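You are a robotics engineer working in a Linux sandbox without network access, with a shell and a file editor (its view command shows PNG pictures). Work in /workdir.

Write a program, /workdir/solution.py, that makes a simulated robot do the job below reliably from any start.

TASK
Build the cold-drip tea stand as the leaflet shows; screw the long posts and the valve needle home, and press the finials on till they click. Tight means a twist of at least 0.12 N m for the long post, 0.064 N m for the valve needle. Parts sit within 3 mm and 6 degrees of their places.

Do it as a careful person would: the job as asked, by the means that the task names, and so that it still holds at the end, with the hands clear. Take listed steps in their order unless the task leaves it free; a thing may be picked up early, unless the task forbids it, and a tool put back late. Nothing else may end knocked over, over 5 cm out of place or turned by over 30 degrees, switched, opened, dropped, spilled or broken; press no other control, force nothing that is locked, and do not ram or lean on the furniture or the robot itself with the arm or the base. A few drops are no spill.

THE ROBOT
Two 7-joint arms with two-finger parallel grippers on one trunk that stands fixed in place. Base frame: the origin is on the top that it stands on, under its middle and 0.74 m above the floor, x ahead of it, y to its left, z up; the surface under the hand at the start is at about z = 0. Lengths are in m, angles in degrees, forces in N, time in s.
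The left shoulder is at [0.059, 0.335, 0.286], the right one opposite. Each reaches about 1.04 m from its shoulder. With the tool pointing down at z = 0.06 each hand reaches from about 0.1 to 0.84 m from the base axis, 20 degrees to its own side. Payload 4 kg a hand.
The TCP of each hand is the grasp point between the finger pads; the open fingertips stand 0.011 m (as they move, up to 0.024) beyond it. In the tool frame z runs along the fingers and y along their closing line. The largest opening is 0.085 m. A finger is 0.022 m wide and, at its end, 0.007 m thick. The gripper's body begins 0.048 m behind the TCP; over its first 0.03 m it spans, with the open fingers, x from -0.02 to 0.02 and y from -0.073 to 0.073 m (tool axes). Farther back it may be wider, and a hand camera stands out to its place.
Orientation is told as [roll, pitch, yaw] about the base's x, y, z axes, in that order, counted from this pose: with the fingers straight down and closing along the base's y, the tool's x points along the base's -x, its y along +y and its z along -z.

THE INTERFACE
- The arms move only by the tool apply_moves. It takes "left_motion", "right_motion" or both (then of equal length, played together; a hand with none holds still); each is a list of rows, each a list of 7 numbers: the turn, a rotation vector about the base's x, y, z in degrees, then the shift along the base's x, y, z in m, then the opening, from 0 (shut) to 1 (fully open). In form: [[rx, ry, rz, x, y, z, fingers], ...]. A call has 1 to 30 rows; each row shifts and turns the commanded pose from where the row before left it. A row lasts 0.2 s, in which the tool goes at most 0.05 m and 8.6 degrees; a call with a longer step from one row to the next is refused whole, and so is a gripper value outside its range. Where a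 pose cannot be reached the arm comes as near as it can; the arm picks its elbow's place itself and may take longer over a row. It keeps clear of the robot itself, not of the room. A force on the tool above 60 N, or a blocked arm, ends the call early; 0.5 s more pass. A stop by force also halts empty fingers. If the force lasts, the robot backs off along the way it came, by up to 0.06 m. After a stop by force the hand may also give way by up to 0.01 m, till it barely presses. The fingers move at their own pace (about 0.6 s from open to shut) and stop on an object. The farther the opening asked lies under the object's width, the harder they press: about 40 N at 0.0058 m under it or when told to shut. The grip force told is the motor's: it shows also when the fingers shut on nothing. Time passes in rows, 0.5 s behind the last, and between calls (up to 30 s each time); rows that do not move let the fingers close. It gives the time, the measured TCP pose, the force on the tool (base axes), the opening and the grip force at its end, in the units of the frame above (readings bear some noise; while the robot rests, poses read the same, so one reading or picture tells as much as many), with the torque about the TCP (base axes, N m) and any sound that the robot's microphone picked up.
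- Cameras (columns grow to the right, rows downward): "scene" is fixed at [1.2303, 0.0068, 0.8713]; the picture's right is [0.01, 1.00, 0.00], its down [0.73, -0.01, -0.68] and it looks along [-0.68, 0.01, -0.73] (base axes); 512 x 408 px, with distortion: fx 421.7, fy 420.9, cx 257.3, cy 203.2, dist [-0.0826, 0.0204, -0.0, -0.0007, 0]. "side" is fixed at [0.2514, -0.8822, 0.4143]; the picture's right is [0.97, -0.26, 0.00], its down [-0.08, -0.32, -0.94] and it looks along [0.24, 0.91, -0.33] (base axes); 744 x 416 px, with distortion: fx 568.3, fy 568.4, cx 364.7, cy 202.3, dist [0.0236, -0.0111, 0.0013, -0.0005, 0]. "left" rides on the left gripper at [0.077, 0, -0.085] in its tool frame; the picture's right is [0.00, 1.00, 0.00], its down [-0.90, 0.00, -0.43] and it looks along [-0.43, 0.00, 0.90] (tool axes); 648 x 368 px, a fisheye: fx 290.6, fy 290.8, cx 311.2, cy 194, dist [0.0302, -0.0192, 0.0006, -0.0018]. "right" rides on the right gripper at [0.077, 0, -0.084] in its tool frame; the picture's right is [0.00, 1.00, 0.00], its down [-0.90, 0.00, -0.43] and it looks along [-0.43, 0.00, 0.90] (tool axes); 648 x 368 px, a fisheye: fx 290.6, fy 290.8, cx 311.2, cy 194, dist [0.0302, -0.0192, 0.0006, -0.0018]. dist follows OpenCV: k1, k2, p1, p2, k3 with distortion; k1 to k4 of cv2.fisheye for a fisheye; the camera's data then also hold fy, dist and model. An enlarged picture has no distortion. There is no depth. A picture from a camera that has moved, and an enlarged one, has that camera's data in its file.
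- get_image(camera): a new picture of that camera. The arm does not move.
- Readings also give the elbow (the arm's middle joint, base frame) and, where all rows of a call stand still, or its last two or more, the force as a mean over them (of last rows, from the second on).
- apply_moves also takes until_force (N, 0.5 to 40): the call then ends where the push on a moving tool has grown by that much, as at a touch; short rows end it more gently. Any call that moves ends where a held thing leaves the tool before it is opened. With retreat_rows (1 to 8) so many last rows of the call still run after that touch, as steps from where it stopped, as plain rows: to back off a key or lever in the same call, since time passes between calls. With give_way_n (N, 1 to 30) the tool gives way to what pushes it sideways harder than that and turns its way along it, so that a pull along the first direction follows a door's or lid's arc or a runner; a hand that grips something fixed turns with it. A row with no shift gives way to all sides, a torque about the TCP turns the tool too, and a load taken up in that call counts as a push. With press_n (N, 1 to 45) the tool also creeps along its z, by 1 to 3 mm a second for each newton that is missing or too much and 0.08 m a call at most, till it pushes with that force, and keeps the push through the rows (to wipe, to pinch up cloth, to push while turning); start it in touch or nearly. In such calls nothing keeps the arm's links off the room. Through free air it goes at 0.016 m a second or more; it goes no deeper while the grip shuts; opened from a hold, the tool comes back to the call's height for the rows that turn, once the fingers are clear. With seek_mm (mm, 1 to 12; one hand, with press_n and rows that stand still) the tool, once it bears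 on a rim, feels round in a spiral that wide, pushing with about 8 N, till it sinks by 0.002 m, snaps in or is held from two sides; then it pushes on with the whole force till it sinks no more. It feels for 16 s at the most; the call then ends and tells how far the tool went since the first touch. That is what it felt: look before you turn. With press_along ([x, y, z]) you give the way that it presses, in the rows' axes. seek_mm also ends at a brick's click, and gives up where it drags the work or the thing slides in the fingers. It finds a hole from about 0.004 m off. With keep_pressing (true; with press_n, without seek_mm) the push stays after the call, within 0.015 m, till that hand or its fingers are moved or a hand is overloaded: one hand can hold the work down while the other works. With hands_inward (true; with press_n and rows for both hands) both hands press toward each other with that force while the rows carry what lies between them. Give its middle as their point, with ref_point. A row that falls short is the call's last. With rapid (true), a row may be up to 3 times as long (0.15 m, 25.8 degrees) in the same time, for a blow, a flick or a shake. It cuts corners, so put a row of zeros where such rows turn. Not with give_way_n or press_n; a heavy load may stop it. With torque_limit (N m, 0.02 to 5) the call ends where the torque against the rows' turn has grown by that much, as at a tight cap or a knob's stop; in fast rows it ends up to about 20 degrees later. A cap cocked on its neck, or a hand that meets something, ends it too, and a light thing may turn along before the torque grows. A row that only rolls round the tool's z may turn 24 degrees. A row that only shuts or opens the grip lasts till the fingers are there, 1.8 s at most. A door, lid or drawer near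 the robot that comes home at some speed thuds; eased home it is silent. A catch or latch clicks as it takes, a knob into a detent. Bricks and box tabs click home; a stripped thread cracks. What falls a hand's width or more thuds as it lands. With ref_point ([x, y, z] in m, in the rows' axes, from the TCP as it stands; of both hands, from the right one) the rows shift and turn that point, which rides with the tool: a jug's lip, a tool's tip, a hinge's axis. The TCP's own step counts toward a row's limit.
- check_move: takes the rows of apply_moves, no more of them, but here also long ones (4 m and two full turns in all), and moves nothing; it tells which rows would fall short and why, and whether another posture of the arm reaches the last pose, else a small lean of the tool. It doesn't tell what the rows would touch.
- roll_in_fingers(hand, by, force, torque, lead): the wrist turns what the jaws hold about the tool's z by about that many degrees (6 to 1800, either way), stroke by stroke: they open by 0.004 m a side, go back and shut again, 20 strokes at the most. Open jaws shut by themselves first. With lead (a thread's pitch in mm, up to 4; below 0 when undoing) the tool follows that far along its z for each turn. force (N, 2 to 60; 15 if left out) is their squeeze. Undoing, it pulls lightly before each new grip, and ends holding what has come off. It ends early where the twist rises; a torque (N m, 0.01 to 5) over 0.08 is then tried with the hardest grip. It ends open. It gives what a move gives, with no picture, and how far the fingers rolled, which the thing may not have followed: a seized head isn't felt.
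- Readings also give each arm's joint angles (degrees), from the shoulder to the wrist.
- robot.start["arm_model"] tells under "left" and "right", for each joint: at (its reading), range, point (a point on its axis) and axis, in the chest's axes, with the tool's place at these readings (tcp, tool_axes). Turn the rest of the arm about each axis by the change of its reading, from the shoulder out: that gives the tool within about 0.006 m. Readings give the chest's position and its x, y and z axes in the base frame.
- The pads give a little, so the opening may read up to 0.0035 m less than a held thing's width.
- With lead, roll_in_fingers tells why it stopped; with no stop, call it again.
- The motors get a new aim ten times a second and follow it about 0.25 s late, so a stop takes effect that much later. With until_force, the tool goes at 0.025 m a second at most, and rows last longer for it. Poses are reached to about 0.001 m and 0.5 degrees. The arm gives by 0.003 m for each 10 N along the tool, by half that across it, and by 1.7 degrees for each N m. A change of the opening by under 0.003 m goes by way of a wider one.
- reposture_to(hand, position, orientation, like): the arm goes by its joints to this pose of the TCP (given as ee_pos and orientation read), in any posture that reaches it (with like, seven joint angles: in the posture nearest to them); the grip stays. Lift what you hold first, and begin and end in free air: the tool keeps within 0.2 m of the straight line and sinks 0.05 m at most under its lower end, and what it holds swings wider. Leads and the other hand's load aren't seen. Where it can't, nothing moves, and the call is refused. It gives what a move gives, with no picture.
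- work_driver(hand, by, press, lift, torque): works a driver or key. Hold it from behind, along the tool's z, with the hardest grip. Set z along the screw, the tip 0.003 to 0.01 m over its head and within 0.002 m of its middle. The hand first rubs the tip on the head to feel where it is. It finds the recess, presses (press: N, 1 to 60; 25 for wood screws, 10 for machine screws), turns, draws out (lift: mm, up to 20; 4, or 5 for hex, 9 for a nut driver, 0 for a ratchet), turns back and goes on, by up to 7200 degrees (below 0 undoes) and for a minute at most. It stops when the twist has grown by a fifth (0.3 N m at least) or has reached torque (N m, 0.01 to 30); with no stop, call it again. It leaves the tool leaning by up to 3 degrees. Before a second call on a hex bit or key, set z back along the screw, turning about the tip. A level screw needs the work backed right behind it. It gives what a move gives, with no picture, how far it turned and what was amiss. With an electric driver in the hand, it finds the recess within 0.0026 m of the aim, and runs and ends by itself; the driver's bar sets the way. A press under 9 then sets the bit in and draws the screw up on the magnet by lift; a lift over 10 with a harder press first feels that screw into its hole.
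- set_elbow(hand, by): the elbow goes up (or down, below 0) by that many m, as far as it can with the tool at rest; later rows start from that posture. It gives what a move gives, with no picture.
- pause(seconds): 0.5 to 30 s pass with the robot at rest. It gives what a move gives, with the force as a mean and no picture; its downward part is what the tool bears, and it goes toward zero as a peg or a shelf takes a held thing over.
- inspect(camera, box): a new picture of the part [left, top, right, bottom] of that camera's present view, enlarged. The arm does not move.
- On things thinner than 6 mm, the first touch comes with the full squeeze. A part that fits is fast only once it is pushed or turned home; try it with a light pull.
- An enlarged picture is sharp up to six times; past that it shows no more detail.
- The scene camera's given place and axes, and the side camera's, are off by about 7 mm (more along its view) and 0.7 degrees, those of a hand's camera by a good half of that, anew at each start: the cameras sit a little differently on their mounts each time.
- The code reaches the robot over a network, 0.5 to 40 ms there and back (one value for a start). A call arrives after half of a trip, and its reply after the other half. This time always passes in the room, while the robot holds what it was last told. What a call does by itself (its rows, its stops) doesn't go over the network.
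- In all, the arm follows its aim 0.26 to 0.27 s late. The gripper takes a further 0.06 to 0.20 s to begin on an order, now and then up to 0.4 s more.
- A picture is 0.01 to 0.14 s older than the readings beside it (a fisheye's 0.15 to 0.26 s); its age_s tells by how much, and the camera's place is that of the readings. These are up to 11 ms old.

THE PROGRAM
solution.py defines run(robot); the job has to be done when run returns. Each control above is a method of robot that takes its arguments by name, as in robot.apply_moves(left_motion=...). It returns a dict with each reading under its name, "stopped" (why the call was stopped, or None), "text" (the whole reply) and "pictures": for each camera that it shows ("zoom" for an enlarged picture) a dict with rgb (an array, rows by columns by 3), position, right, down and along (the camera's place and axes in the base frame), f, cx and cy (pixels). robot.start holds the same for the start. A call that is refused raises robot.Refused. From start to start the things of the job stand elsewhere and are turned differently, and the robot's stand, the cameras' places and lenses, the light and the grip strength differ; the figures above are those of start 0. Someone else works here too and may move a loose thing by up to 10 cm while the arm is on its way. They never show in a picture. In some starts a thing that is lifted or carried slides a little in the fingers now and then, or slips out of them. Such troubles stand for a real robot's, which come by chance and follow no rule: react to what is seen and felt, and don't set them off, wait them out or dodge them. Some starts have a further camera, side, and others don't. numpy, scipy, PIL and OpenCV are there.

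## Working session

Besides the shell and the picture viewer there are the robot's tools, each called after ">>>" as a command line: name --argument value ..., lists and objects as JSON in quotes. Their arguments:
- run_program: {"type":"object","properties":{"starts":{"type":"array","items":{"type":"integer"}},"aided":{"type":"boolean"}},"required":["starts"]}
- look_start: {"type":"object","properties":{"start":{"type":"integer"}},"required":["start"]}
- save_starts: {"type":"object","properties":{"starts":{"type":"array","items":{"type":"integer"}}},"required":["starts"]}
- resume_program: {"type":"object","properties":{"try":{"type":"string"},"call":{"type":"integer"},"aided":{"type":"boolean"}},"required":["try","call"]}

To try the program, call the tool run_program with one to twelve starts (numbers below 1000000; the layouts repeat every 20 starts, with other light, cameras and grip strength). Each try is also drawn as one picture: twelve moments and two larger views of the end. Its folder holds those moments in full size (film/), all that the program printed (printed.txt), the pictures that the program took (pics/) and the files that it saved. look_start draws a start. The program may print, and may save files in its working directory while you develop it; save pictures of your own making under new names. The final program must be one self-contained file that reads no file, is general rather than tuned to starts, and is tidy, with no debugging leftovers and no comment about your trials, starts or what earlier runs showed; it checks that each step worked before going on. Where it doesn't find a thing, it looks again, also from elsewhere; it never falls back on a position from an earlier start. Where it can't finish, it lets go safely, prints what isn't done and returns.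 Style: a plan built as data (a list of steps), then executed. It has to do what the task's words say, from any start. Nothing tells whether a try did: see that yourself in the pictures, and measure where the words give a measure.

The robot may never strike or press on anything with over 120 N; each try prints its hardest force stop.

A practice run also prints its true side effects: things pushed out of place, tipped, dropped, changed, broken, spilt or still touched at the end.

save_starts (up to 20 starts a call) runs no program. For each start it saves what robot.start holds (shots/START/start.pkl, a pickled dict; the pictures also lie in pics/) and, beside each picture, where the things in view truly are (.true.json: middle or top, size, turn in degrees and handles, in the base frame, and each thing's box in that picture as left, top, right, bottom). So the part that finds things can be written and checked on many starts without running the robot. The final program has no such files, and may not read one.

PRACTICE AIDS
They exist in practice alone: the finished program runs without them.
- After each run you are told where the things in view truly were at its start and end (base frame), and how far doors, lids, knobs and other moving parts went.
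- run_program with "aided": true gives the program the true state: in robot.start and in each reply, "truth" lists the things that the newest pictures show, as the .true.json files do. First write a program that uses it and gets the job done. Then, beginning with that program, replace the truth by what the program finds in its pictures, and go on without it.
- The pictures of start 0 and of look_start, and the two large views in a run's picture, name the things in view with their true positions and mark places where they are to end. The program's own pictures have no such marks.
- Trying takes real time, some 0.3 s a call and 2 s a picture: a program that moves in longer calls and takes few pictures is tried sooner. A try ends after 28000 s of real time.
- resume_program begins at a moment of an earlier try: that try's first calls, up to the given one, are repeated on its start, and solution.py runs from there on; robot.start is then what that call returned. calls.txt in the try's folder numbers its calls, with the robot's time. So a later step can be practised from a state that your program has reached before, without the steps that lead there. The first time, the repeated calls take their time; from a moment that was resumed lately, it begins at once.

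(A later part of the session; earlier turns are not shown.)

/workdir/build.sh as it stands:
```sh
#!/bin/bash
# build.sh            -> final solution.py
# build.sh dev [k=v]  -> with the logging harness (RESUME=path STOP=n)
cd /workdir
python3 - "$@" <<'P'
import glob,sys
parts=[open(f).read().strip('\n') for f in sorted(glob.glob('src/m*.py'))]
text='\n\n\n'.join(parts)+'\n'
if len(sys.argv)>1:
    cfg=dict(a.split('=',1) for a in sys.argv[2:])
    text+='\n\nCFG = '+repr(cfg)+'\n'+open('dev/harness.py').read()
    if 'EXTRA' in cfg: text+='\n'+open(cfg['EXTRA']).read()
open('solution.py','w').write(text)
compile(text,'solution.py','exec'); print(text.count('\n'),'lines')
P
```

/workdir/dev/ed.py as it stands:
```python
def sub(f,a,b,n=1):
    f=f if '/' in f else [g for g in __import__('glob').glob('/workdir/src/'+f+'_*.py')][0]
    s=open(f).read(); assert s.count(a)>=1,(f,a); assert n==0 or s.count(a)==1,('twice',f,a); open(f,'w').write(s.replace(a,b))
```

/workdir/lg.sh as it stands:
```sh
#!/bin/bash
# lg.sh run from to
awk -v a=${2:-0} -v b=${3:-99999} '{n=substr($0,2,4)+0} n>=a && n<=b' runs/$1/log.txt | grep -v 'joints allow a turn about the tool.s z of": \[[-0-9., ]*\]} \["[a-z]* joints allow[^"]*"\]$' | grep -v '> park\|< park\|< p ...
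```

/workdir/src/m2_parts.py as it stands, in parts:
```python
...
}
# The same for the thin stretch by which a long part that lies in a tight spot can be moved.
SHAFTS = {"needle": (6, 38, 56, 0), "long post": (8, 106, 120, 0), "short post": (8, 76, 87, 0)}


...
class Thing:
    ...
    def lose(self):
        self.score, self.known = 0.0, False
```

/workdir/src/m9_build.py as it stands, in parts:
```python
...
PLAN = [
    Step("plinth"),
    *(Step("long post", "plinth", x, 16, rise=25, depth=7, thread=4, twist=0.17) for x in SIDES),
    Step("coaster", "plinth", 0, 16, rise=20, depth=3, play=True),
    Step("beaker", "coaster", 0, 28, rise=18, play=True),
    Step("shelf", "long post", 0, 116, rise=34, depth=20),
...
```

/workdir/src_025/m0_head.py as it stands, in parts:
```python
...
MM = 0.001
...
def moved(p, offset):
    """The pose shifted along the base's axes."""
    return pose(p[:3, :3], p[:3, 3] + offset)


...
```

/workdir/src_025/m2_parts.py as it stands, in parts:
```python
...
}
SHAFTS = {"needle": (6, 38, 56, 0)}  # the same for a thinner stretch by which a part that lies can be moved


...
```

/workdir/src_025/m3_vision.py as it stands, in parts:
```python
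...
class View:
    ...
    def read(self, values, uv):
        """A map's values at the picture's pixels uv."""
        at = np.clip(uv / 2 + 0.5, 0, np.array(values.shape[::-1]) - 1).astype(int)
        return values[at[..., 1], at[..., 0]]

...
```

```bash
cd /workdir; grep -l after_resume dev/*.py; grep -h -A14 "def after_resume" dev/*.py | head -50; sed -n 1,110p src/m5_arm.py; tail -3 runs/025_start291/calls.txt
```

```text
dev/harness.py
dev/x1.py
def after_resume(b, robot):
    P0=standing([.484,.052,.01],44.7)
    for t,st in zip(b.built,b.done): t.pose=P0@st.seat
    for a,t,r in zip(b.arms,([-.28,-1.36,-2.2],[2.53,1.73,6.4]),([.224,-.445,.181],[.23,.187,-.589])):
        a.camera.mount=nudged(np.eye(4),np.r_[np.array(t)*MM,np.radians(r)])
    for t,p in zip([t for t in b.loose if t.name=='finial'],([.256,-.181,.01],[.132,-.158,0])): t.pose=standing(p)
    log("start keys",list(robot.start))
_fit = Builder.fit
def fit(self, step):
    if step.part != "needle": return _fit(self, step)
    arm = self.fetch(step); part = arm.load
    rise = step.rise * MM
    target = self.carry(arm, self.seats(step), rise) @ arm.held
    view = arm.look(target[:3, 3] + UP * (rise + part.shape.height) / 2, 0.11)
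    place = self.measure_load(arm, view)
# ---------------------------------------------------------------- arms

FELL_SHORT = "it fell short"


class Kinematics:
    """One arm's joints, to foresee how it follows a path of its tool."""

    UPPER_ARM, FOREARM, HAND = 0.42, 0.315, 0.3095
    EASY_RANGE = np.radians([(-165, 165), (-20, 115), (-110, 110), (6, 141), (-120, 120), (12, 114), (-163, 163)])

    def __init__(self, start, hand):
        model = start["arm_model"][hand]
        chest = pose(np.array(start["chest axes"]).T, start["chest position"])
        self.zero = np.radians(model["at"])
        self.points = apply(chest, model["point"])
        self.shoulder = self.points[1]
        self.axes = unit(np.array(model["axis"]) @ chest[:3, :3].T)
        self.tool = chest @ pose(Rotation.from_matrix(np.array(model["tool_axes"]).T).as_matrix(), model["tcp"])
        self.twists = np.zeros((7, 4, 4))
        self.twists[:, :3, :3] = np.cross(np.eye(3), self.axes[:, None])
        self.twists[:, :3, 3] = np.cross(self.points, self.axes)
        self.squares = self.twists @ self.twists

    def forward(self, joints):
        """The tool's pose, and a point on and the direction of each joint's axis."""
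        q = (joints - self.zero)[:, None, None]
        links = np.eye(4) + np.sin(q) * self.twists + (1 - np.cos(q)) * self.squares
        for k in range(1, 7):
            links[k] = links[k - 1] @ links[k]
        points = np.einsum("kij,kj->ki", links[:, :3, :3], self.points) + links[:, :3, 3]
        return links[6] @ self.tool, points, np.einsum("kij,kj->ki", links[:, :3, :3], self.axes)

    def step(self, joints, goal):
        """The least change of the joints towards goal, and how far off the tool was."""
        tool, points, axes = self.forward(joints)
        spin = goal[:3, :3] @ tool[:3, :3].T
        error = np.r_[goal[:3, 3] - tool[:3, 3], 0.15 * (spin - spin.T)[[2, 0, 1], [1, 2, 0]]]
        slopes = np.c_[np.cross(axes, tool[:3, 3] - points), 0.3 * axes].T
        return slopes.T @ np.linalg.solve(slopes @ slopes.T + 1e-4 * np.eye(6), error), np.linalg.norm(error)

    def trace(self, joints, path):
        """The joints at each pose of the path, or None if the arm would not get through."""
        low = np.minimum(self.EASY_RANGE[:, 0], joints - 0.02)
        high = np.maximum(self.EASY_RANGE[:, 1], joints + 0.02)
        postures = []
        for goal in path:
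            for _ in range(4):
                change, error = self.step(joints, goal)
                joints = joints + change
                if error < 0.01:
                    break
            if error > 0.01 or np.any(joints < low) or np.any(joints > high):
                return None
            postures.append(joints)
        return postures

    def bones(self, joints):
        """Points along the arm's middle line, from the upper arm to the wrist."""
        chain = self.forward(joints)[1][2:6]
        return np.concatenate([np.linspace(a, b, 4)[1:] for a, b in itertools.pairwise(chain)])

    def strain(self, tool):
        """How hard it is for the arm to hold its tool so; infinite where it cannot."""
        to_wrist = tool[:3, 3] - self.HAND * tool[:3, 2] - self.shoulder
        span = np.linalg.norm(to_wrist)
        if not 0.26 < span < 0.727:
            return np.inf
        out = to_wrist / span
        along = (self.UPPER_ARM ** 2 - self.FOREARM ** 2 + span ** 2) / (2 * span)
        elbow = along * out + np.sqrt(self.UPPER_ARM ** 2 - along ** 2) * unit(UP - out[2] * out)
        forearm, way = unit(to_wrist - elbow), tool[:3, 2]
        bend = angle(forearm, way)
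        roll = angle(way - forearm * (way @ forearm), forearm * (elbow @ forearm) - elbow)
        spin = angle(tool[:3, 0], forearm - way * (way @ forearm))
        if not 14 < bend < 114 or roll > 115:
            return np.inf
        return (span + 25 * max(span - 0.68, 0.3 - span, 0) + max(bend - 104, 28 - bend, 0) / 8
                + max(roll - 60, 0) / 40 + max(spin - 125, 0) / 25)


class Arm:
    """One arm with its hand and camera; tool is the pose that it measures, aim the one it has with nothing pushing."""

    HOME_JOINTS = np.radians([-17, 16, 0, 72, 0, 92, 0])
    GIVE = 0.35 * MM  # how far the aim lies beyond the tool for each newton of a push

    def __init__(self, robot, hand):
        self.robot, self.hand = robot, hand
        self.side = 1 if hand == "left" else -1
        self.model, self.camera, self.lens = Kinematics(robot.start, hand), Camera(), robot.start["pictures"][hand]
        self.read(robot.start)
        self.aim, self.opening = self.tool, WIDEST
        self.lens_pose = inverse(self.tool) @ camera_pose(self.lens)
        self.load = self.held = self.gripped_at = None
        self.clicked = False
        self.home = self.model.forward(self.HOME_JOINTS)[0]

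    def call(self, control, **arguments):
        try:
            reply = getattr(self.robot, control)(**arguments)
        except self.robot.Refused as refusal:
            raise Trouble(f"the robot refused a call ({refusal})") from None
        self.clicked |= any(sound in str(reply.get("heard")) for sound in ("snap", "click"))
        return reply

    def read(self, reply):
        def reading(name):
            return reply[f"{self.hand}_{name}"]

270 706.2 s check_move
271 712.7 s apply_moves
272 714.5 s reposture_to
```

```bash
cd /workdir; sed -n 110,253p src/m5_arm.py; grep -n "look left\|look right" runs/025_start291/log.txt | head -3; sed -n '/ck02/p' runs/025_start291/log.txt | head; grep -n "TROUBLE" runs/025_start291/log.txt | head -8 | cut -c1-150
```

```text
        axes = Rotation.from_euler("xyz", reading("orientation"), degrees=True).as_matrix()
        self.tool = pose(axes, reading("ee_pos")) @ DOWN
        self.joints = np.radians(reading("joint angles"))
        self.width, self.force = reading("grip_width"), np.array(reading("force"))

    @property
    def azimuth(self):
        return heading(self.aim @ DOWN)

    @property
    def roll(self):
        """How far the wrist is rolled about the tool's z from the middle of its range, in degrees."""
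        return np.degrees(self.joints[6]) * np.sign(self.model.axes[6] @ self.model.tool[:3, 2])

    def cloud(self):
        return tool_cloud(self.width, self.load.shape, self.held) if self.load else tool_cloud(self.opening)

    def is_home(self):
        return distance(self.aim, self.home) < 5 * MM

    def motion(self, path):
        """The rows for a path, as the argument of apply_moves or check_move."""
        opening = min(self.opening / WIDEST, 1)
        return {f"{self.hand}_motion": [np.r_[turn_between(a, b), b[:3, 3] - a[:3, 3], opening].tolist()
                                        for a, b in itertools.pairwise([self.aim, *path])]}

    def can_follow(self, path):
        """Asks the robot whether it reaches every pose of the path."""
        every = len(path) // 29 + 1
        reply = self.call("check_move", **self.motion([*path[every - 1:-1:every], path[-1]]))
        return "fall short" not in reply["text"]

    def follow(self, path, **options):
        """Moves through the poses, one a row; returns why the robot stopped early, or None."""
        for first in range(0, len(path), 30):
            stopped = self.play(path[first:first + 30], **options)
            astray = distance(self.tool, self.aim) > 0.011 or np.linalg.norm(turn_between(self.tool, self.aim)) > 3
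            if astray and not stopped and "press_n" not in options:
                stopped = self.play(glide(self.aim, self.tool)[:30]) or FELL_SHORT
                self.aim = self.tool
            if stopped:
                return stopped
        return None

    def play(self, path, **options):
        """The same for a path that takes one call."""
        reply = self.call("apply_moves", **self.motion(path), **options)
        self.read(reply)
        stopped = reply["stopped"]
        if stopped and "on the row's line" in stopped:
            self.aim = min(glide_through([self.aim, *path], 0.4 * MM), key=lambda p: distance(p, self.tool))
        elif stopped:
            self.aim = self.tool
        elif "press_n" in options:
            self.aim = moved(path[-1], UP * (self.tool[2, 3] - path[-1][2, 3] - self.GIVE * self.force[2]))
        else:
            self.aim = path[-1]
        if self.load and (self.width < min(4 * MM, self.load.width / 4) or "left the tool" in str(stopped)):
            self.load.lose()
            self.let_go(self.load.width + 0.01)
            raise Trouble("it slipped out of the fingers")
        return stopped

    def travel(self, path, **options):
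        """Follows a path through free air, and comes to rest."""
        stopped = self.follow([*path, path[-1]], **options)
        if stopped == FELL_SHORT and distance(self.tool, path[-1]) < 0.07:
            stopped = self.follow(glide(self.aim, path[-1], 0.02))
        if stopped and (stopped != FELL_SHORT or distance(self.tool, path[-1]) > 0.015):
            raise Trouble(f"the {self.hand} arm did not get through ({stopped})")

    def rise_to(self, height):
        """Goes straight up to that height, or as far as the arm reaches."""
        path = glide(self.aim, moved(self.aim, UP * max(height - self.aim[2, 3], 0)), 0.01)
        while len(path) > 3 and self.model.trace(self.joints, path) is None:
            path.pop()
        if height > self.aim[2, 3]:
            self.travel(path)

    def creep(self, *goals, force=4.0, step=0.005):
        """Goes slowly through the goals till it feels a push; returns whether it did."""
        return bool(self.follow(glide_through([self.aim, *goals], step), until_force=force))

    def home_in(self, first, *goals, **options):
        """The same, making up at the first goal for most of what the tool is off its aim."""
        if self.creep(first):
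            return True
        self.aim = moved(self.aim, 0.6 * (self.tool - self.aim)[:3, 3])
        return self.creep(*goals, **options)

    def centre_load(self, point):
        """Nudges the load sideways till its foot is over the point, as far as it yields."""
        for _ in range(3):
            offset = (point - (self.tool @ self.held)[:3, 3]) * [1, 1, 0]
            if np.linalg.norm(offset) < 0.7 * MM or self.creep(moved(self.aim, 0.8 * offset), force=2.5):
                break

    def press(self, force, **options):
        """Pushes straight down with that force; returns why the robot stopped, or None."""
        return self.follow([self.aim] * 5, press_n=force, press_along=[0, 0, -1], **options)

    def twist(self, degrees, pace, force, torque):
        """Pushes along the tool and turns it clockwise; returns how far, and whether the torque was reached."""
        start = self.tool
        path = [self.aim @ turn("z", max(a, 0)) for a in np.arange(-3 * pace, degrees + 0.1, pace)[:30]]
        stopped = self.follow(path, press_n=force, torque_limit=torque)
        return (heading(inverse(start) @ self.tool) + 60) % 360 - 60, "torque grew" in str(stopped)

    def grip(self, part):
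        """Shuts the fingers; returns whether they hold the part, else opens them again."""
        opening, self.opening = self.opening, 0.0
        self.follow([self.aim] * 2)
        if abs(self.width - part.width + MM) < 4 * MM:
            self.load, self.gripped_at = part, self.tool
        else:
            self.let_go(opening)
        return self.load is part

    def let_go(self, opening=None):
        """Opens the fingers, and eases any downward push of the arm."""
        self.load, self.opening = None, opening or min(self.width + 0.012, WIDEST)
        self.follow([moved(self.aim, UP * (self.tool - self.aim)[2, 3])] * 2)
        self.aim = self.tool

    def unwind(self):
        """From home or from high up, goes by the joints to the home posture, in the middle of their ranges."""
        if np.abs(self.joints - self.HOME_JOINTS).max() > np.radians(20):
            angles = Rotation.from_matrix((self.home @ DOWN)[:3, :3]).as_euler("xyz", degrees=True)
            self.read(self.call("reposture_to", hand=self.hand, position=self.home[:3, 3].tolist(),
                                orientation=angles.tolist(), like=np.degrees(self.HOME_JOINTS).tolist()))
            self.aim = self.tool

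    def look(self, point, radius):
        """An enlarged picture of what lies within radius of the point."""
        seen = apply(inverse(self.tool @ self.lens_pose), point)
        focal, size = self.lens["f"], np.array(self.lens["rgb"].shape[1::-1])
        half = np.clip(focal * np.arctan(radius / np.linalg.norm(seen)), 60, 200)
        centre = unit(seen[:2]) * np.radians(angle(seen, UP)) * focal + [self.lens["cx"], self.lens["cy"]]
        centre = np.clip(centre, [half, 30], size - [half, 30])
        extent = np.minimum(half, np.minimum(centre, size - centre))
        reply = self.call("inspect", camera=self.hand, box=np.r_[centre - extent, centre + extent].tolist())
        picture = dict(reply["pictures"]["zoom"], position=(self.tool @ self.lens_pose)[:3, 3])
        return View(picture, self.camera, self.tool, self.width)
7:[   7   16.9]     look left [200. 180.   0.] r1000 dist449 f324
9:[  10   19.3]     look left [460. 180.   0.] r1000 dist447 f324
11:[  13   21.1]     look left [720. 180.   0.] r1000 dist448 f324
133:[  97  157.5]     < hover TROUBLE it was let fall
134:[  97  157.5]   < insert TROUBLE it was let fall
253:[ 130  226.9]     < reposition TROUBLE no hand can take it
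254:[ 130  226.9]   < fetch TROUBLE no hand can take it
427:[ 193  406.7]     < reposition TROUBLE no hand can take it
428:[ 193  406.7]   < fetch TROUBLE no hand can take it
507:[ 206  454.3]     < reposition TROUBLE no hand can take it
508:[ 206  454.3]   < fetch TROUBLE no hand can take it
```

```bash
cd /workdir; cat > dev/x_res.py <<'E'
def after_resume(b, robot):
    for a in b.arms:
        a.read(robot.start); a.aim = a.tool; a.opening = a.width; a.load = None
    b.leaflet.margin = 4 * MM
    for p in b.loose:
        if p.name == PLAN[len(b.done)].part: p.lose()
E
grep -n STOP dev/harness.py | cut -c1-200; ./build.sh dev RESUME=runs/025_start291/ck02_180.pkl STOP=3 EXTRA=dev/x_res.py
```

```text
49:                    f"w{r[h+'_grip_width']*1000:.1f} g{r[h+'_gripper_force']:.0f} F{np.array(r[h+'_force']).round(1)} Tz{r[h+'_torque'][2]:.2f}", "STOP " + r["stopped"] if r["stopped"] else "")
123:    if k >= int(CFG.get("STOP", 99)): return False
2719 lines
```

>>> resume_program --try "025_start291" --call 272 --aided true

```text
start 291: the program ran to its end; ended at 1212 s after 149 calls; force stops 0; side effects: none; picture: runs/026_start291/film.png
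truly, at the start (base frame, m): stand plinth middle [0.484, 0.053, 0.024], turned 45.0 degrees; cork coaster middle [0.598, 0.008, 0.016], turned -142.0 degrees; white beaker middle [0.736, -0.029, 0.038], turned -148.0 degrees; stand shelf middle [0.371, -0.18, 0.025], turned 45.0 degrees; short post middle [0.392, -0.065, 0.054], turned 7.0 degrees; stand shelf middle [0.433, -0.243, 0.025], turned 45.0 degrees; short post middle [0.533, -0.069, 0.054], turned -78.0 degrees; green dripper middle [0.555, 0.209, 0.035], turned 45.0 degrees; leaf strainer middle [0.684, 0.339, 0.033], turned -7.0 degrees; red spreader middle [0.815, 0.057, 0.017], turned 73.0 degrees; water tank middle [0.668, 0.068, 0.048], turned 59.0 degrees; tank lid middle [0.858, 0.139, 0.018], turned -99.0 degrees; long post middle [0.202, -0.131, 0.07], turned 45.0 degrees; brass finial middle [0.125, -0.079, 0.01], turned 132.0 degrees; long post middle [0.251, -0.081, 0.07], turned 45.0 degrees; brass finial middle [0.307, -0.168, 0.02], turned -138.0 degrees
truly, at the end (base frame, m): stand plinth middle [0.485, 0.053, 0.024], turned 46.0 degrees; cork coaster middle [0.598, 0.008, 0.016], turned -142.0 degrees; white beaker middle [0.736, -0.029, 0.038], turned -148.0 degrees; stand shelf middle [0.371, -0.18, 0.025], turned 45.0 degrees; short post middle [0.392, -0.065, 0.054], turned 7.0 degrees; stand shelf middle [0.433, -0.243, 0.025], turned 45.0 degrees; short post middle [0.533, -0.069, 0.054], turned -78.0 degrees; green dripper middle [0.555, 0.209, 0.035], turned 45.0 degrees; leaf strainer middle [0.684, 0.339, 0.033], turned -7.0 degrees; red spreader middle [0.815, 0.057, 0.017], turned 73.0 degrees; water tank middle [0.668, 0.068, 0.048], turned 59.0 degrees; tank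 lid middle [0.858, 0.139, 0.018], turned -99.0 degrees; long post middle [0.537, 0.107, 0.086], turned 44.0 degrees; brass finial middle [0.125, -0.079, 0.01], turned 132.0 degrees; long post middle [0.367, 0.138, 0.011], turned -36.0 degrees; brass finial middle [0.307, -0.168, 0.02], turned -138.0 degrees
[39] long post: the fingers did not close on it
[56] long post: the fingers did not close on it
[73] long post: the fingers did not close on it
[84] long post: no hand can take it
[97] long post: no hand can take it
[110] long post: no hand can take it
[123] long post: no hand can take it
[136] long post: no hand can take it
[149] long post: no hand can take it
[149] Not done: long post, coaster, beaker, shelf, dripper, strainer, spreader, short post, short post, shelf, finial, finial, tank, needle, lid
clock 1212 calls 149 cpu 358 mem 193
```

```bash
cd /workdir; W=200 ./lg.sh 026_start291 25 75 | grep -v " fit " | cut -c1-200
```

```text
[ 25 741.0] apply R n12 d[27.8 -2.2 13.9] -> [355.3 139.4 201.7] [ 3.2 -10.3 -111.3] w85.2 g0 F[0.3 0.2 0.2] Tz-0.01 
[ 26 741.0] look right [368. 142. 13.] r101 dist279 f746
[ 28 745.0] apply R n17 d[-66.5 16.4 77.3] -> [287.3 155.6 279.2] [ 0.2 -24.8 -10.7] w85.2 g0 F[ 0.7 1. -0.1] Tz0.00 
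[ 29 745.0] look right [368. 142. 13.] r101 dist370 f1014
[ 29 745.0] < study = None cpu10.4
[ 29 745.0] found long post(332.5,93.3,10.5 z=(0.623,0.782,0.002) h-38.4)s0.69 tilt90
[ 29 745.0] truth long post [ 0.1 -0.3 0.4] yaw -39.0 tilt 90 z [-0.004, 0.027]
[ 29 745.0] < take_stock = None cpu13.3
[ 29 745.0] long post(332.5,93.3,10.5 z=(0.623,0.782,0.002) h-38.4)s0.69 tilt90
[ 29 745.0] coaster(597.7,6.9,10.0 h-0.1)s0.85 tilt0
[ 29 745.0] beaker(728.1,-22.1,8.3 z=(0.219,-0.219,0.951) h-8.9)s0.78 tilt18
[ 29 745.0] shelf(371.4,-178.9,20.0 h45.0)s0.63 tilt0
[ 29 745.0] dripper(554.6,208.7,10.0 h-0.0)s0.59 tilt0
[ 29 745.0] strainer(684.2,340.6,10.0 h-0.2)s0.63 tilt0
[ 29 745.0] spreader(809.0,61.8,7.5 z=(0.410,-0.399,0.820) h-30.1)s0.79 tilt35
[ 29 745.0] short post(533.5,-67.8,10.0 h0.2)s0.55 tilt0
[ 29 745.0] short post(392.4,-63.5,10.0 h0.2)s0.51 tilt0
[ 29 745.0] shelf(433.9,-241.2,20.0 h45.0)s0.73 tilt0
[ 29 745.0] finial(307.2,-166.5,10.0 h0.0)s0.66 tilt0
[ 29 745.0] finial(127.9,-76.1,19.4 z=(-0.363,-0.210,-0.908) h29.9)s0.60 tilt155
[ 29 745.0] tank(667.5,67.4,10.0 h0.2)s0.54 tilt0
[ 29 745.0] needle(770.9,226.8,10.1 z=(-0.006,-0.021,1.000) h-0.0)s0.55 tilt1
[ 29 745.0] lid(859.1,139.8,10.0 h0.0)s0.63 tilt0
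[ 29 745.0] < choose_grasp [long post(332.5,93.3,10.5 z=(0.623,0.782,0.002) h-38.4)s0.69] [0] list24 0.029 = None
[ 29 745.0] < choose_grasp [long post(332.5,93.3,10.5 z=(0.623,0.782,0.002) h-38.4)s0.69] list7 list24 0.029 = None
[ 29 745.0] > reposition long post(332.5,93.3,10.5 z=(0.623,0.782,0.002) h-38.4)s0.69
[ 29 745.0] < choose_grasp [long post(332.5,93.3,10.5 z=(0.623,0.782,0.002) h-38.4)s0.69] list15 list192 0.040 = None cpu4.4
[ 29 745.0] < choose_grasp [long post(332.5,93.3,10.5 z=(0.623,0.782,0.002) h-38.4)s0.69] list10 list20 0.040 = None cpu1.8
[ 29 745.0] < choose_grasp [long post(332.5,93.3,10.5 z=(0.623,0.782,0.002) h-38.4)s0.69] list10 list20 0.040 = None cpu1.8
[ 29 745.0] < choose_grasp [long post(332.5,93.3,10.5 z=(0.623,0.782,0.002) h-38.4)s0.69] list15 list192 0.040 = None cpu1.5
[ 29 745.0] < choose_grasp [long post(332.5,93.3,10.5 z=(0.623,0.782,0.002) h-38.4)s0.69] list10 list20 0.040 = [left,long post(332.5,93.3,10.5 z=(0.623,0.782,0.002) h-38.4)s0.69,Grasp(t-90 o18 held(1
[ 29 745.0] > pick left long post(332.5,93.3,10.5 z=(0.623,0.782,0.002) h-38.4)s0.69 Grasp(t-90 o18 held(113.5,0.0,24.0 z=(-1.000,0.000,-0.000) h180.0))
[ 31 781.2] apply R n28 d[ 182.2 -610.4 113.1] -> [ 469. -454.2 392.4] [ 0. 0. 163.2] w85.2 g0 F[0.3 0.3 0.8] Tz0.03 
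[ 33 787.2] apply L n27 d[ -59.2 -280. -295.2] -> [411.6 173.4 97.3] [30. 0. 51.8] w18.3 g0 F[ 0.1 -0.3 0.2] Tz0.02 
[ 34 787.2] look left [370. 140. 11.] r81 dist179 f548
[ 34 787.2] < confirm left long post(332.5,93.3,10.5 z=(0.623,0.782,0.002) h-38.4)s0.69 = True
[ 34 787.2] truth long post [-0.8 0.2 0.4] yaw -39.0 tilt 90 z [-0.004, 0.027]
[ 35 788.8] apply L n5 d[ 0.5 -0.4 -24.4] {'until_force': 4.0} -> [411.9 173.6 72.3] [29.8 -0.4 51.9] w18.3 g0 F[ 0.1 -0.6 0. ] Tz-0.02 
[ 36 791.2] apply L n9 d[ 0.7 0.4 -40.1] {'until_force': 4.0} -> [413. 173.9 32.1] [29.8 -0.4 51.9] w18.3 g0 F[ 0.1 -1. -0.1] Tz-0.01 
[ 37 792.5] apply L n2 d[0. 0. 0.] -> [414.1 173.3 34.5] [29.7 -0.4 51.9] w0.0 g29 F[ 1.4 -0.9 4.7] Tz0.04 
[ 38 794.0] apply L n2 d[0. 0. 2.3] -> [413.5 174.3 35. ] [29.9 -0.6 51.9] w17.9 g0 F[-0.7 0.4 -0.5] Tz0.00 
[ 39 796.1] apply L n8 d[ 0. 0. 62.2] -> [413.6 173.6 96.6] [29.8 -0.5 51.9] w17.9 g0 F[0.4 1.5 0.2] Tz0.04 
[ 39 796.1] < reposition TROUBLE the fingers did not close on it
[ 39 796.1] SAY long post: the fingers did not close on it
[ 39 796.1] > fetch job(st0 m0 t0)
[ 39 796.1] > study long post(333.7,92.7,9.8 z=(0.619,0.786,0.014) h-37.5)s0.69
[ 41 797.7] apply L n5 d[-18. -3. 28.4] -> [395.5 171.1 125.3] [-0.1 0.1 51.9] w17.9 g0 F[ 0.3 -0.1 0.8] Tz-0.01 
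[ 42 797.7] look left [371. 140. 11.] r101 dist210 f552
[ 44 800.9] apply L n13 d[-15.9 -45.5 15.2] -> [380.2 125.1 140.5] [ 0. -25. 121.9] w17.9 g0 F[-0.3 -0.4 0.3] Tz-0.02 
[ 45 800.9] look left [371. 140. 11.] r101 dist220 f581
[ 47 805.2] apply L n18 d[ 3.6 25.1 0. ] -> [384. 151.1 141.3] [ -0.2 -25.2 -138. ] w17.9 g0 F[-0.6 0.2 -0.5] Tz0.00 
[ 48 805.2] look left [371. 140. 11.] r101 dist220 f582
[ 48 805.2] < study = None cpu9.2
[ 48 805.2] found long post(331.8,94.6,0.2 z=(0.618,0.775,0.133) h-32.1)s0.52 tilt82
[ 48 805.2] truth long post [ 0.1 -0.1 2.8] yaw -38.0 tilt 90 z [-0.004, 0.026]
[ 48 805.2] < choose_grasp [long post(331.8,94.6,0.2 z=(0.618,0.775,0.133) h-32.1)s0.52] [0] list24 0.029 = None
[ 48 805.2] < choose_grasp [long post(331.8,94.6,0.2 z=(0.618,0.775,0.133) h-32.1)s0.52] list7 list24 0.029 = None
[ 48 805.2] > reposition long post(331.8,94.6,0.2 z=(0.618,0.775,0.133) h-32.1)s0.52
[ 48 805.2] < choose_grasp [long post(331.8,94.6,0.2 z=(0.618,0.775,0.133) h-32.1)s0.52] list15 list192 0.040 = None cpu3.8
[ 48 805.2] < choose_grasp [long post(331.8,94.6,0.2 z=(0.618,0.775,0.133) h-32.1)s0.52] list10 list20 0.040 = None cpu2.0
[ 48 805.2] < choose_grasp [long post(331.8,94.6,0.2 z=(0.618,0.775,0.133) h-32.1)s0.52] list10 list20 0.040 = None cpu1.9
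[ 48 805.2] < choose_grasp [long post(331.8,94.6,0.2 z=(0.618,0.775,0.133) h-32.1)s0.52] list15 list192 0.040 = None cpu3.6
[ 48 805.2] < choose_grasp [long post(331.8,94.6,0.2 z=(0.618,0.775,0.133) h-32.1)s0.52] list10 list20 0.040 = [left,long post(331.8,94.6,0.2 z=(0.618,0.775,0.133) h-32.1)s0.52,Grasp(t-90 o18 held(113
[ 48 805.2] > pick left long post(331.8,94.6,0.2 z=(0.618,0.775,0.133) h-32.1)s0.52 Grasp(t-90 o18 held(113.5,0.0,24.0 z=(-1.000,0.000,-0.000) h180.0))
[ 50 841.2] apply L n27 d[ 30.7 19.3 -43.6] -> [414.3 169.2 96.3] [45.1 -7.6 51.6] w17.9 g0 F[-0.3 -0.4 -0.2] Tz-0.03 
[ 51 841.2] look left [369. 141. 8.] r81 dist170 f481
[ 51 841.2] < confirm left long post(331.8,94.6,0.2 z=(0.618,0.775,0.133) h-32.1)s0.52 = True
[ 51 841.2] truth long post [0.1 0.7 2.8] yaw -38.0 tilt 90 z [-0.004, 0.026]
[ 52 843.0] apply L n6 d[ 0.4 -0.8 -25.7] {'until_force': 4.0} -> [415.3 168.2 70.5] [44.9 -7. 51.2] w17.9 g0 F[0.5 0.2 0.8] Tz0.00 
[ 53 845.1] apply L n8 d[ -0.7 0.7 -39.4] {'until_force': 4.0} -> [414.5 169. 31.3] [44.9 -7. 51.2] w17.9 g0 F[ 0.5 -0.1 -0.8] Tz0.00 
[ 54 846.3] apply L n2 d[0. 0. 0.] -> [414.7 168.8 31.5] [44.9 -7. 51.2] w0.0 g31 F[1. 0.3 1.4] Tz0.01 
[ 55 847.6] apply L n2 d[ 0. 0. -0.] -> [414.6 168.9 31.5] [44.9 -7. 51.2] w17.9 g0 F[0.4 0.3 0.1] Tz-0.01 
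[ 56 849.8] apply L n8 d[ 0. 0. 65.] -> [414.6 169.3 97.7] [44.9 -7. 51.2] w17.9 g0 F[-0.4 0.3 0.1] Tz-0.02 
[ 56 849.8] < reposition TROUBLE the fingers did not close on it
[ 56 849.8] SAY long post: the fingers did not close on it
[ 56 849.8] > fetch job(st0 m0 t0)
[ 56 849.8] > study long post(331.5,94.0,0.9 z=(0.623,0.772,0.121) h-33.0)s0.52
[ 58 852.0] apply L n8 d[-20.6 2.6 26.7] -> [394.4 172. 123.9] [ 0.1 0.1 51.2] w17.9 g0 F[-0.3 0.1 -0.1] Tz0.02 
[ 59 852.0] look left [369. 140. 8.] r101 dist211 f555
[ 61 855.2] apply L n13 d[-16.5 -45.4 15.2] -> [377.3 126.9 138.9] [ 0.1 -25. 121.2] w17.9 g0 F[-0.2 0.6 0.4] Tz0.03 
[ 62 855.2] look left [369. 140. 8.] r101 dist220 f580
[ 64 859.4] apply L n18 d[ 3.9 25.1 0. ] -> [381.1 152.4 138.7] [ 0.1 -25. -138.9] w17.9 g0 F[-0.3 0.3 -0.8] Tz-0.01 
[ 65 859.4] look left [369. 140. 8.] r101 dist220 f582
[ 65 859.4] < study = None cpu2.1
[ 65 859.4] found long post(334.8,90.9,10.6 z=(0.607,0.795,0.007) h-9.9)s0.71 tilt90
[ 65 859.4] truth long post [ 0.7 0.4 -0.1] yaw -38.0 tilt 90 z [-0.004, 0.027]
[ 65 859.4] < choose_grasp [long post(334.8,90.9,10.6 z=(0.607,0.795,0.007) h-9.9)s0.71] [0] list24 0.029 = None
[ 65 859.4] < choose_grasp [long post(334.8,90.9,10.6 z=(0.607,0.795,0.007) h-9.9)s0.71] list7 list24 0.029 = None
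[ 65 859.4] > reposition long post(334.8,90.9,10.6 z=(0.607,0.795,0.007) h-9.9)s0.71
[ 65 859.4] < choose_grasp [long post(334.8,90.9,10.6 z=(0.607,0.795,0.007) h-9.9)s0.71] list15 list192 0.040 = None cpu5.3
[ 65 859.4] < choose_grasp [long post(334.8,90.9,10.6 z=(0.607,0.795,0.007) h-9.9)s0.71] list10 list20 0.040 = None cpu1.8
[ 65 859.4] < choose_grasp [long post(334.8,90.9,10.6 z=(0.607,0.795,0.007) h-9.9)s0.71] list10 list20 0.040 = None cpu1.8
[ 65 859.4] < choose_grasp [long post(334.8,90.9,10.6 z=(0.607,0.795,0.007) h-9.9)s0.71] list15 list192 0.040 = [left,long post(334.8,90.9,10.6 z=(0.607,0.795,0.007) h-9.9)s0.71,Grasp(t-50 o13 held(81
[ 65 859.4] > pick left long post(334.8,90.9,10.6 z=(0.607,0.795,0.007) h-9.9)s0.71 Grasp(t-50 o13 held(81.2,0.0,97.6 z=(-0.766,0.000,-0.643) h180.0))
[ 67 888.9] apply L n24 d[ 38.2 32. -42.3] -> [420.6 184.2 97.4] [36.9 33.6 75.2] w12.9 g0 F[ 0.9 -0.4 0.8] Tz0.01 
[ 68 888.9] look left [371. 139. 11.] r81 dist215 f752
[ 68 888.9] < confirm left long post(334.8,90.9,10.6 z=(0.607,0.795,0.007) h-9.9)s0.71 = True
[ 68 888.9] truth long post [-0.4 -0.7 -0.1] yaw -38.0 tilt 90 z [-0.004, 0.027]
[ 69 890.6] apply L n5 d[ 1.4 0.7 -24.9] {'until_force': 4.0} -> [421.2 184.8 72.6] [37. 33.6 75.2] w12.9 g0 F[-0.8 -0.2 0.6] Tz-0.03 
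[ 70 892.9] apply L n9 d[ -0.1 -0.5 -40.8] {'until_force': 4.0} -> [420.9 184.7 31.8] [37. 33.6 75.2] w12.9 g0 F[ 0. 0. -0.4] Tz-0.02 
[ 71 894.2] apply L n2 d[0. 0. 0.] -> [420.9 184.6 31.9] [37. 33.6 74.7] w0.0 g32 F[ 0.8 0.3 -0.8] Tz-0.03 
[ 72 895.4] apply L n2 d[0. 0. 0.7] -> [420.9 184.7 32.9] [37. 33.6 74.7] w13.0 g0 F[ 0.5 0.1 -0.5] Tz0.04 
[ 73 897.5] apply L n8 d[ 0. 0. 63.3] -> [422.4 184.7 95.1] [36.9 33.6 74.7] w13.0 g0 F[-0.1 -0.1 0.1] Tz-0.03 
[ 73 897.5] < reposition TROUBLE the fingers did not close on it
[ 73 897.5] SAY long post: the fingers did not close on it
[ 73 897.5] > fetch job(st0 m0 t0)
[ 73 897.5] > study long post(335.7,92.2,10.5 z=(0.611,0.791,0.009) h-1.1)s0.71
[ 75 899.9] apply L n9 d[-37.9 -6.5 29.9] -> [384.1 177.8 126.6] [-0.1 0.1 74.9] w13.0 g0 F[-0.6 0.2 0.2] Tz0.03 
```

```bash
cd /workdir; python3 - <<'E'
exec(open('/workdir/dev/ed.py').read())
sub('m2','''# The same for the thin stretch by which a long part that lies in a tight spot can be moved.
SHAFTS = {"needle": (6, 38, 56, 0), "long post": (8, 106, 120, 0), "short post": (8, 76, 87, 0)}
''','''SHAFTS = {"needle": (6, 38, 56, 0)}  # the same for a thinner stretch by which a part that lies can be moved
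''')
E
./build.sh dev; diff -r src_025 src; awk 'length>120' src/*.py
time (OMP_NUM_THREADS=1 timeout 400 python3 dev/fake.py 1 5 7 10 18 > /tmp/f1.txt 2>&1 & OMP_NUM_THREADS=1 timeout 400 python3 dev/fake.py 4 6 9 11 19 15 > /tmp/f2.txt 2>&1; wait); cut -c1-330 /tmp/f1.txt /tmp/f2.txt
```

```text
2711 lines
diff -r src_025/m6_ways.py src/m6_ways.py
165c165,166
<     for tilt, spin, spare in itertools.product(tilts, spins, (0.018, 0.01)):
---
>     spares = (0.01, 0.005) if part.by_shaft else (0.018, 0.01)
>     for tilt, spin, spare in itertools.product(tilts, spins, spares):
176c177
<                 cost = (lean + abs(tilt)) / 35 + 2 * (1 - merit[best]) + 2 * abs(tool[2, 1]) + 0.7 * (spare < 0.015)
---
>                 cost = (lean + abs(tilt)) / 35 + 2 * (1 - merit[best]) + 2 * abs(tool[2, 1]) + 88 * (0.018 - spare)
diff -r src_025/m7_cell.py src/m7_cell.py
9a10,11
> FINGER_ROOM = 0.024
> GRASP_SLACK = 2 * MM  # how much of the margins a real grasp, or one in a tight spot, may use up
41c43
<         return Room(things, slack)
---
>         return Room(things, GRASP_SLACK if without and without.by_shaft else slack)
211,212c213,214
<         under = cells(body.min(0)[:2] - 0.004, body.max(0)[:2] + 0.004, 0.003).reshape(-1, 2)
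<         under = at_height(under[[cv2.pointPolygonTest(rim, tuple(p), True) > -0.004 for p in under]], MAT_TOP + MM)
---
>         around = cells(body.min(0)[:2] - FINGER_ROOM, body.max(0)[:2] + FINGER_ROOM, 0.003).reshape(-1, 2)
>         gaps, around = -np.array([cv2.pointPolygonTest(rim, tuple(p), True) for p in around]), at_height(around, 0.0)
215c217,218
<             return 0 if np.all(self.table.is_bare(apply(place, under)[:, :2])) else np.inf
---
>             gap = gaps[~self.table.is_bare(apply(place, around)[:, :2])].min(initial=FINGER_ROOM)
>             return 1.5 * (1 - gap / FINGER_ROOM) if gap > 0.004 else np.inf
diff -r src_025/m8_handle.py src/m8_handle.py
8d7
< GRASP_SLACK = 2 * MM  # how far a real grasp may differ from the planned one
149,150c148,149
<         if part.name == "shelf" and 1.5 * MAT_TOP < part.pose[2, 3] < 3 * MAT_TOP:
<             self.fixtures.append(Thing("rails", moved(part.pose, -UP * 0.01), part.shape, margin=0.0))
---
>         if part.name == "shelf" and part.tilt < 2 and abs(part.pose[2, 3] - MAT_TOP - RAIL) < 3 * MM:
>             self.fixtures.append(Thing("rails", moved(part.pose, -UP * RAIL), part.shape, margin=0.0))
diff -r src_025/m9_build.py src/m9_build.py
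40c40
< ATTEMPTS = 7
---
> ATTEMPTS = 9
1 views 6 c3 c3 c3 c3 long :L long :L coast:R<4/5> beake:R<5/6> shelf:R<1/5> dripp:L10<1/1> strai:L sprea:L short:L short:R-60 (down T0) short:R<2/2> shelf:L finia:R60 (down T0) finia:L-10 finia:R<8/9> tank:L20 needl:L20 needl:L lid:L20 | robot 812s calls 360 pics 84 rep 3 q7 -103..97 cpu 37s
5 views 6 c3 c3 c3 c3 long :L long :L coast:L<2/2> beake:R<6/7> shelf:R<1/5> dripp:L10 strai:L30 sprea:L short:L short:L shelf:L finia:L finia:L tank:L needl:L20 needl:L lid:L20<3/4> | robot 722s calls 328 pics 77 rep 3 q7 -103..96 cpu 17s
7 views 6 c3 c3 (slide [0.567 0.049] ['short post'] 2.2s) short:R (down T0) (slide [0.567 0.049] [] 0.2s) plint:L c3 c3 long :L long :L coast:R<9/10> beake:L shelf:L dripp:L strai:L10 sprea:L short:L short:L shelf:R<4/5> (study 2) finia:L (study 2) finia:L<2/2> tank:L needl:L20 needl:L lid:L-30 | robot 790s calls 353 pics 81 rep
10 views 6 c3 c3 c3 c3 long :L long :L coast:L<1/2> beake:R<8/8> shelf:R<1/5> dripp:L strai:R<5/6> sprea:L short:L short:L-90 (down T90) short:L40 (down T0) short:R shelf:L finia:L-30 finia:L tank:L needl:L10 needl:L lid:L10 | robot 796s calls 358 pics 84 rep 3 q7 -102..97 cpu 54s
18 views 6 c3 c3 c3 c3 long :L long :L coast:L20<6/7> (down T0) coast:L beake:L shelf:L dripp:L20<1/2> strai:L sprea:L short:L short:R60 (down T0) short:L shelf:R<5/5> finia:L finia:L-20 tank:L needl:L20 needl:L lid:L | robot 772s calls 351 pics 81 rep 2 q7 -97..97 cpu 34s
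4 views 6 c3 c3 c3 c3 long :L long :L coast:L beake:L shelf:L dripp:L10 strai:L sprea:L short:R<10/11> short:L-90 (down T90) short:L-60 (down T0) short:L shelf:L<4/5> finia:L finia:L tank:L20<2/4> needl:L20 needl:L lid:R20<10/10> | robot 793s calls 355 pics 87 rep 3 q7 -98..97 cpu 30s
6 views 6 c3 c3 c3 c3 long :L long :L coast:L beake:L shelf:L dripp:L strai:L<1/1> sprea:L short:L-90 (down T90) short:R-60 (down T0) short:L (study 2) short:L-90<2/3> (down T90) short:R-60 (down T0) short:L shelf:L<4/5> finia:L finia:L tank:L-90<1/1> (down T90) tank:L-50 (down T0) tank:L needl:L20 needl:L lid:R30<9/10> | robot 
9 views 6 c3 c3 c3 c3 long :L long :L coast:L40<9/10> (down T0) coast:L beake:R<7/8> shelf:R<1/5> dripp:L strai:L sprea:L10 short:L10 short:L70 (down T0) short:L<2/2> shelf:L finia:L finia:R tank:R needl:L20 needl:L lid:L20<2/3> | robot 815s calls 361 pics 84 rep 5 q7 -107..97 cpu 31s
11 views 6 c3 c3 c3 c3 long :L long :L coast:L beake:R20<4/11> shelf:R<1/5> dripp:L strai:L sprea:R50<4/11> (down T0) sprea:L short:L short:L10 shelf:L finia:L-135 (down T90) finia:L60 (down T0) finia:L finia:L tank:L needl:L20 needl:L lid:L30<7/8> | robot 857s calls 376 pics 92 rep 4 q7 -103..97 cpu 42s
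19 views 6 c3 c3 c3 c3 long :L long :L coast:L30<1/7> (down T0) coast:L beake:R<7/7> shelf:R<1/5> dripp:L strai:L50 (down T0) strai:L sprea:L short:L (study 2) short:L-90 (down T90) short:R70 (down T0) short:R shelf:L finia:L finia:L-135 (down T90) finia:L-110 (down T90) finia:L60 (down T0) finia:R tank:L<1/1> needl:L20 needl:L 
15 views 6 c3 c3 c3 c3 long :R long :R coast:R30<3/10> (down T0) coast:R beake:R shelf:R dripp:L-10 strai:L<7/7> sprea:L-10 short:R short:L<7/8> shelf:R<4/5> finia:R finia:R-135 (down T90) finia:R-90 (down T90) finia:R60 (down T0) finia:L tank:L needl:L lid:L-10 | robot 846s calls 377 pics 92 rep 2 q7 -103..97 cpu 79s
real	6m43.554s
user	8m53.380s
sys	0m1.392s
```

```bash
cd /workdir; cp -r src src_027; ./build.sh; python3 - <<'E'
import ast,re,collections
s=open('solution.py').read(); t=ast.parse(s)
words=collections.Counter(re.findall(r'[A-Za-z_]\w*',s))
names=set()
for n in ast.walk(t):
    if isinstance(n,(ast.FunctionDef,ast.ClassDef)): names.add(n.name)
    if isinstance(n,(ast.Import,ast.ImportFrom)): names|={(a.asname or a.name).split('.')[0] for a in n.names}
    if isinstance(n,ast.Name) and isinstance(n.ctx,ast.Store) and n.id.isupper(): names.add(n.id)
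    if isinstance(n,ast.Attribute) and isinstance(n.ctx,ast.Store): names.add(n.attr)
print('used once:',[n for n in names if words[n]<2])
for f in ast.walk(t):
    if isinstance(f,ast.FunctionDef):
        st={n.id for n in ast.walk(f) if isinstance(n,ast.Name) and isinstance(n.ctx,ast.Store)}|{a.arg for a in f.args.args}
        ld={n.id for n in ast.walk(f) if isinstance(n,ast.Name) and isinstance(n.ctx,ast.Load)}
        u=st-ld-{'_','self'}
        if u: print(f.name,u)
E
grep -n "open(\|truth\|pickle\|CFG\|print(" solution.py; sed -n 1,30p solution.py; md5sum solution.py
```

```text
2563 lines
used once: ['__post_init__']
2274:                print(f"{step.part}: {trouble}")
2300:                print(f"{arm.hand} hand: {trouble}")
2559:            print("Not done:", ", ".join(each.part for each in PLAN[number:]))
2562:        print("The stand is built.")
"""Builds the cold-drip tea stand with two arms, guided by the hand cameras and by touch."""
import heapq
import itertools
from collections import Counter
from dataclasses import dataclass, field, replace
from functools import cache, cached_property
from operator import attrgetter
from typing import NamedTuple

import cv2
import numpy as np
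from scipy.ndimage import uniform_filter
from scipy.optimize import minimize
from scipy.spatial import ConvexHull
from scipy.spatial.transform import Rotation

MM = 0.001
UP = np.array([0.0, 0.0, 1.0])
HANDS = ("left", "right")


class Trouble(Exception):
    """Something went wrong that another attempt may mend."""


# ---------------------------------------------------------------- poses

def pose(rotation=None, position=(0, 0, 0)):
    """A 4 x 4 pose."""
    out = np.eye(4)
5d3de3e28db7c38667886f694ef446f8  solution.py
```

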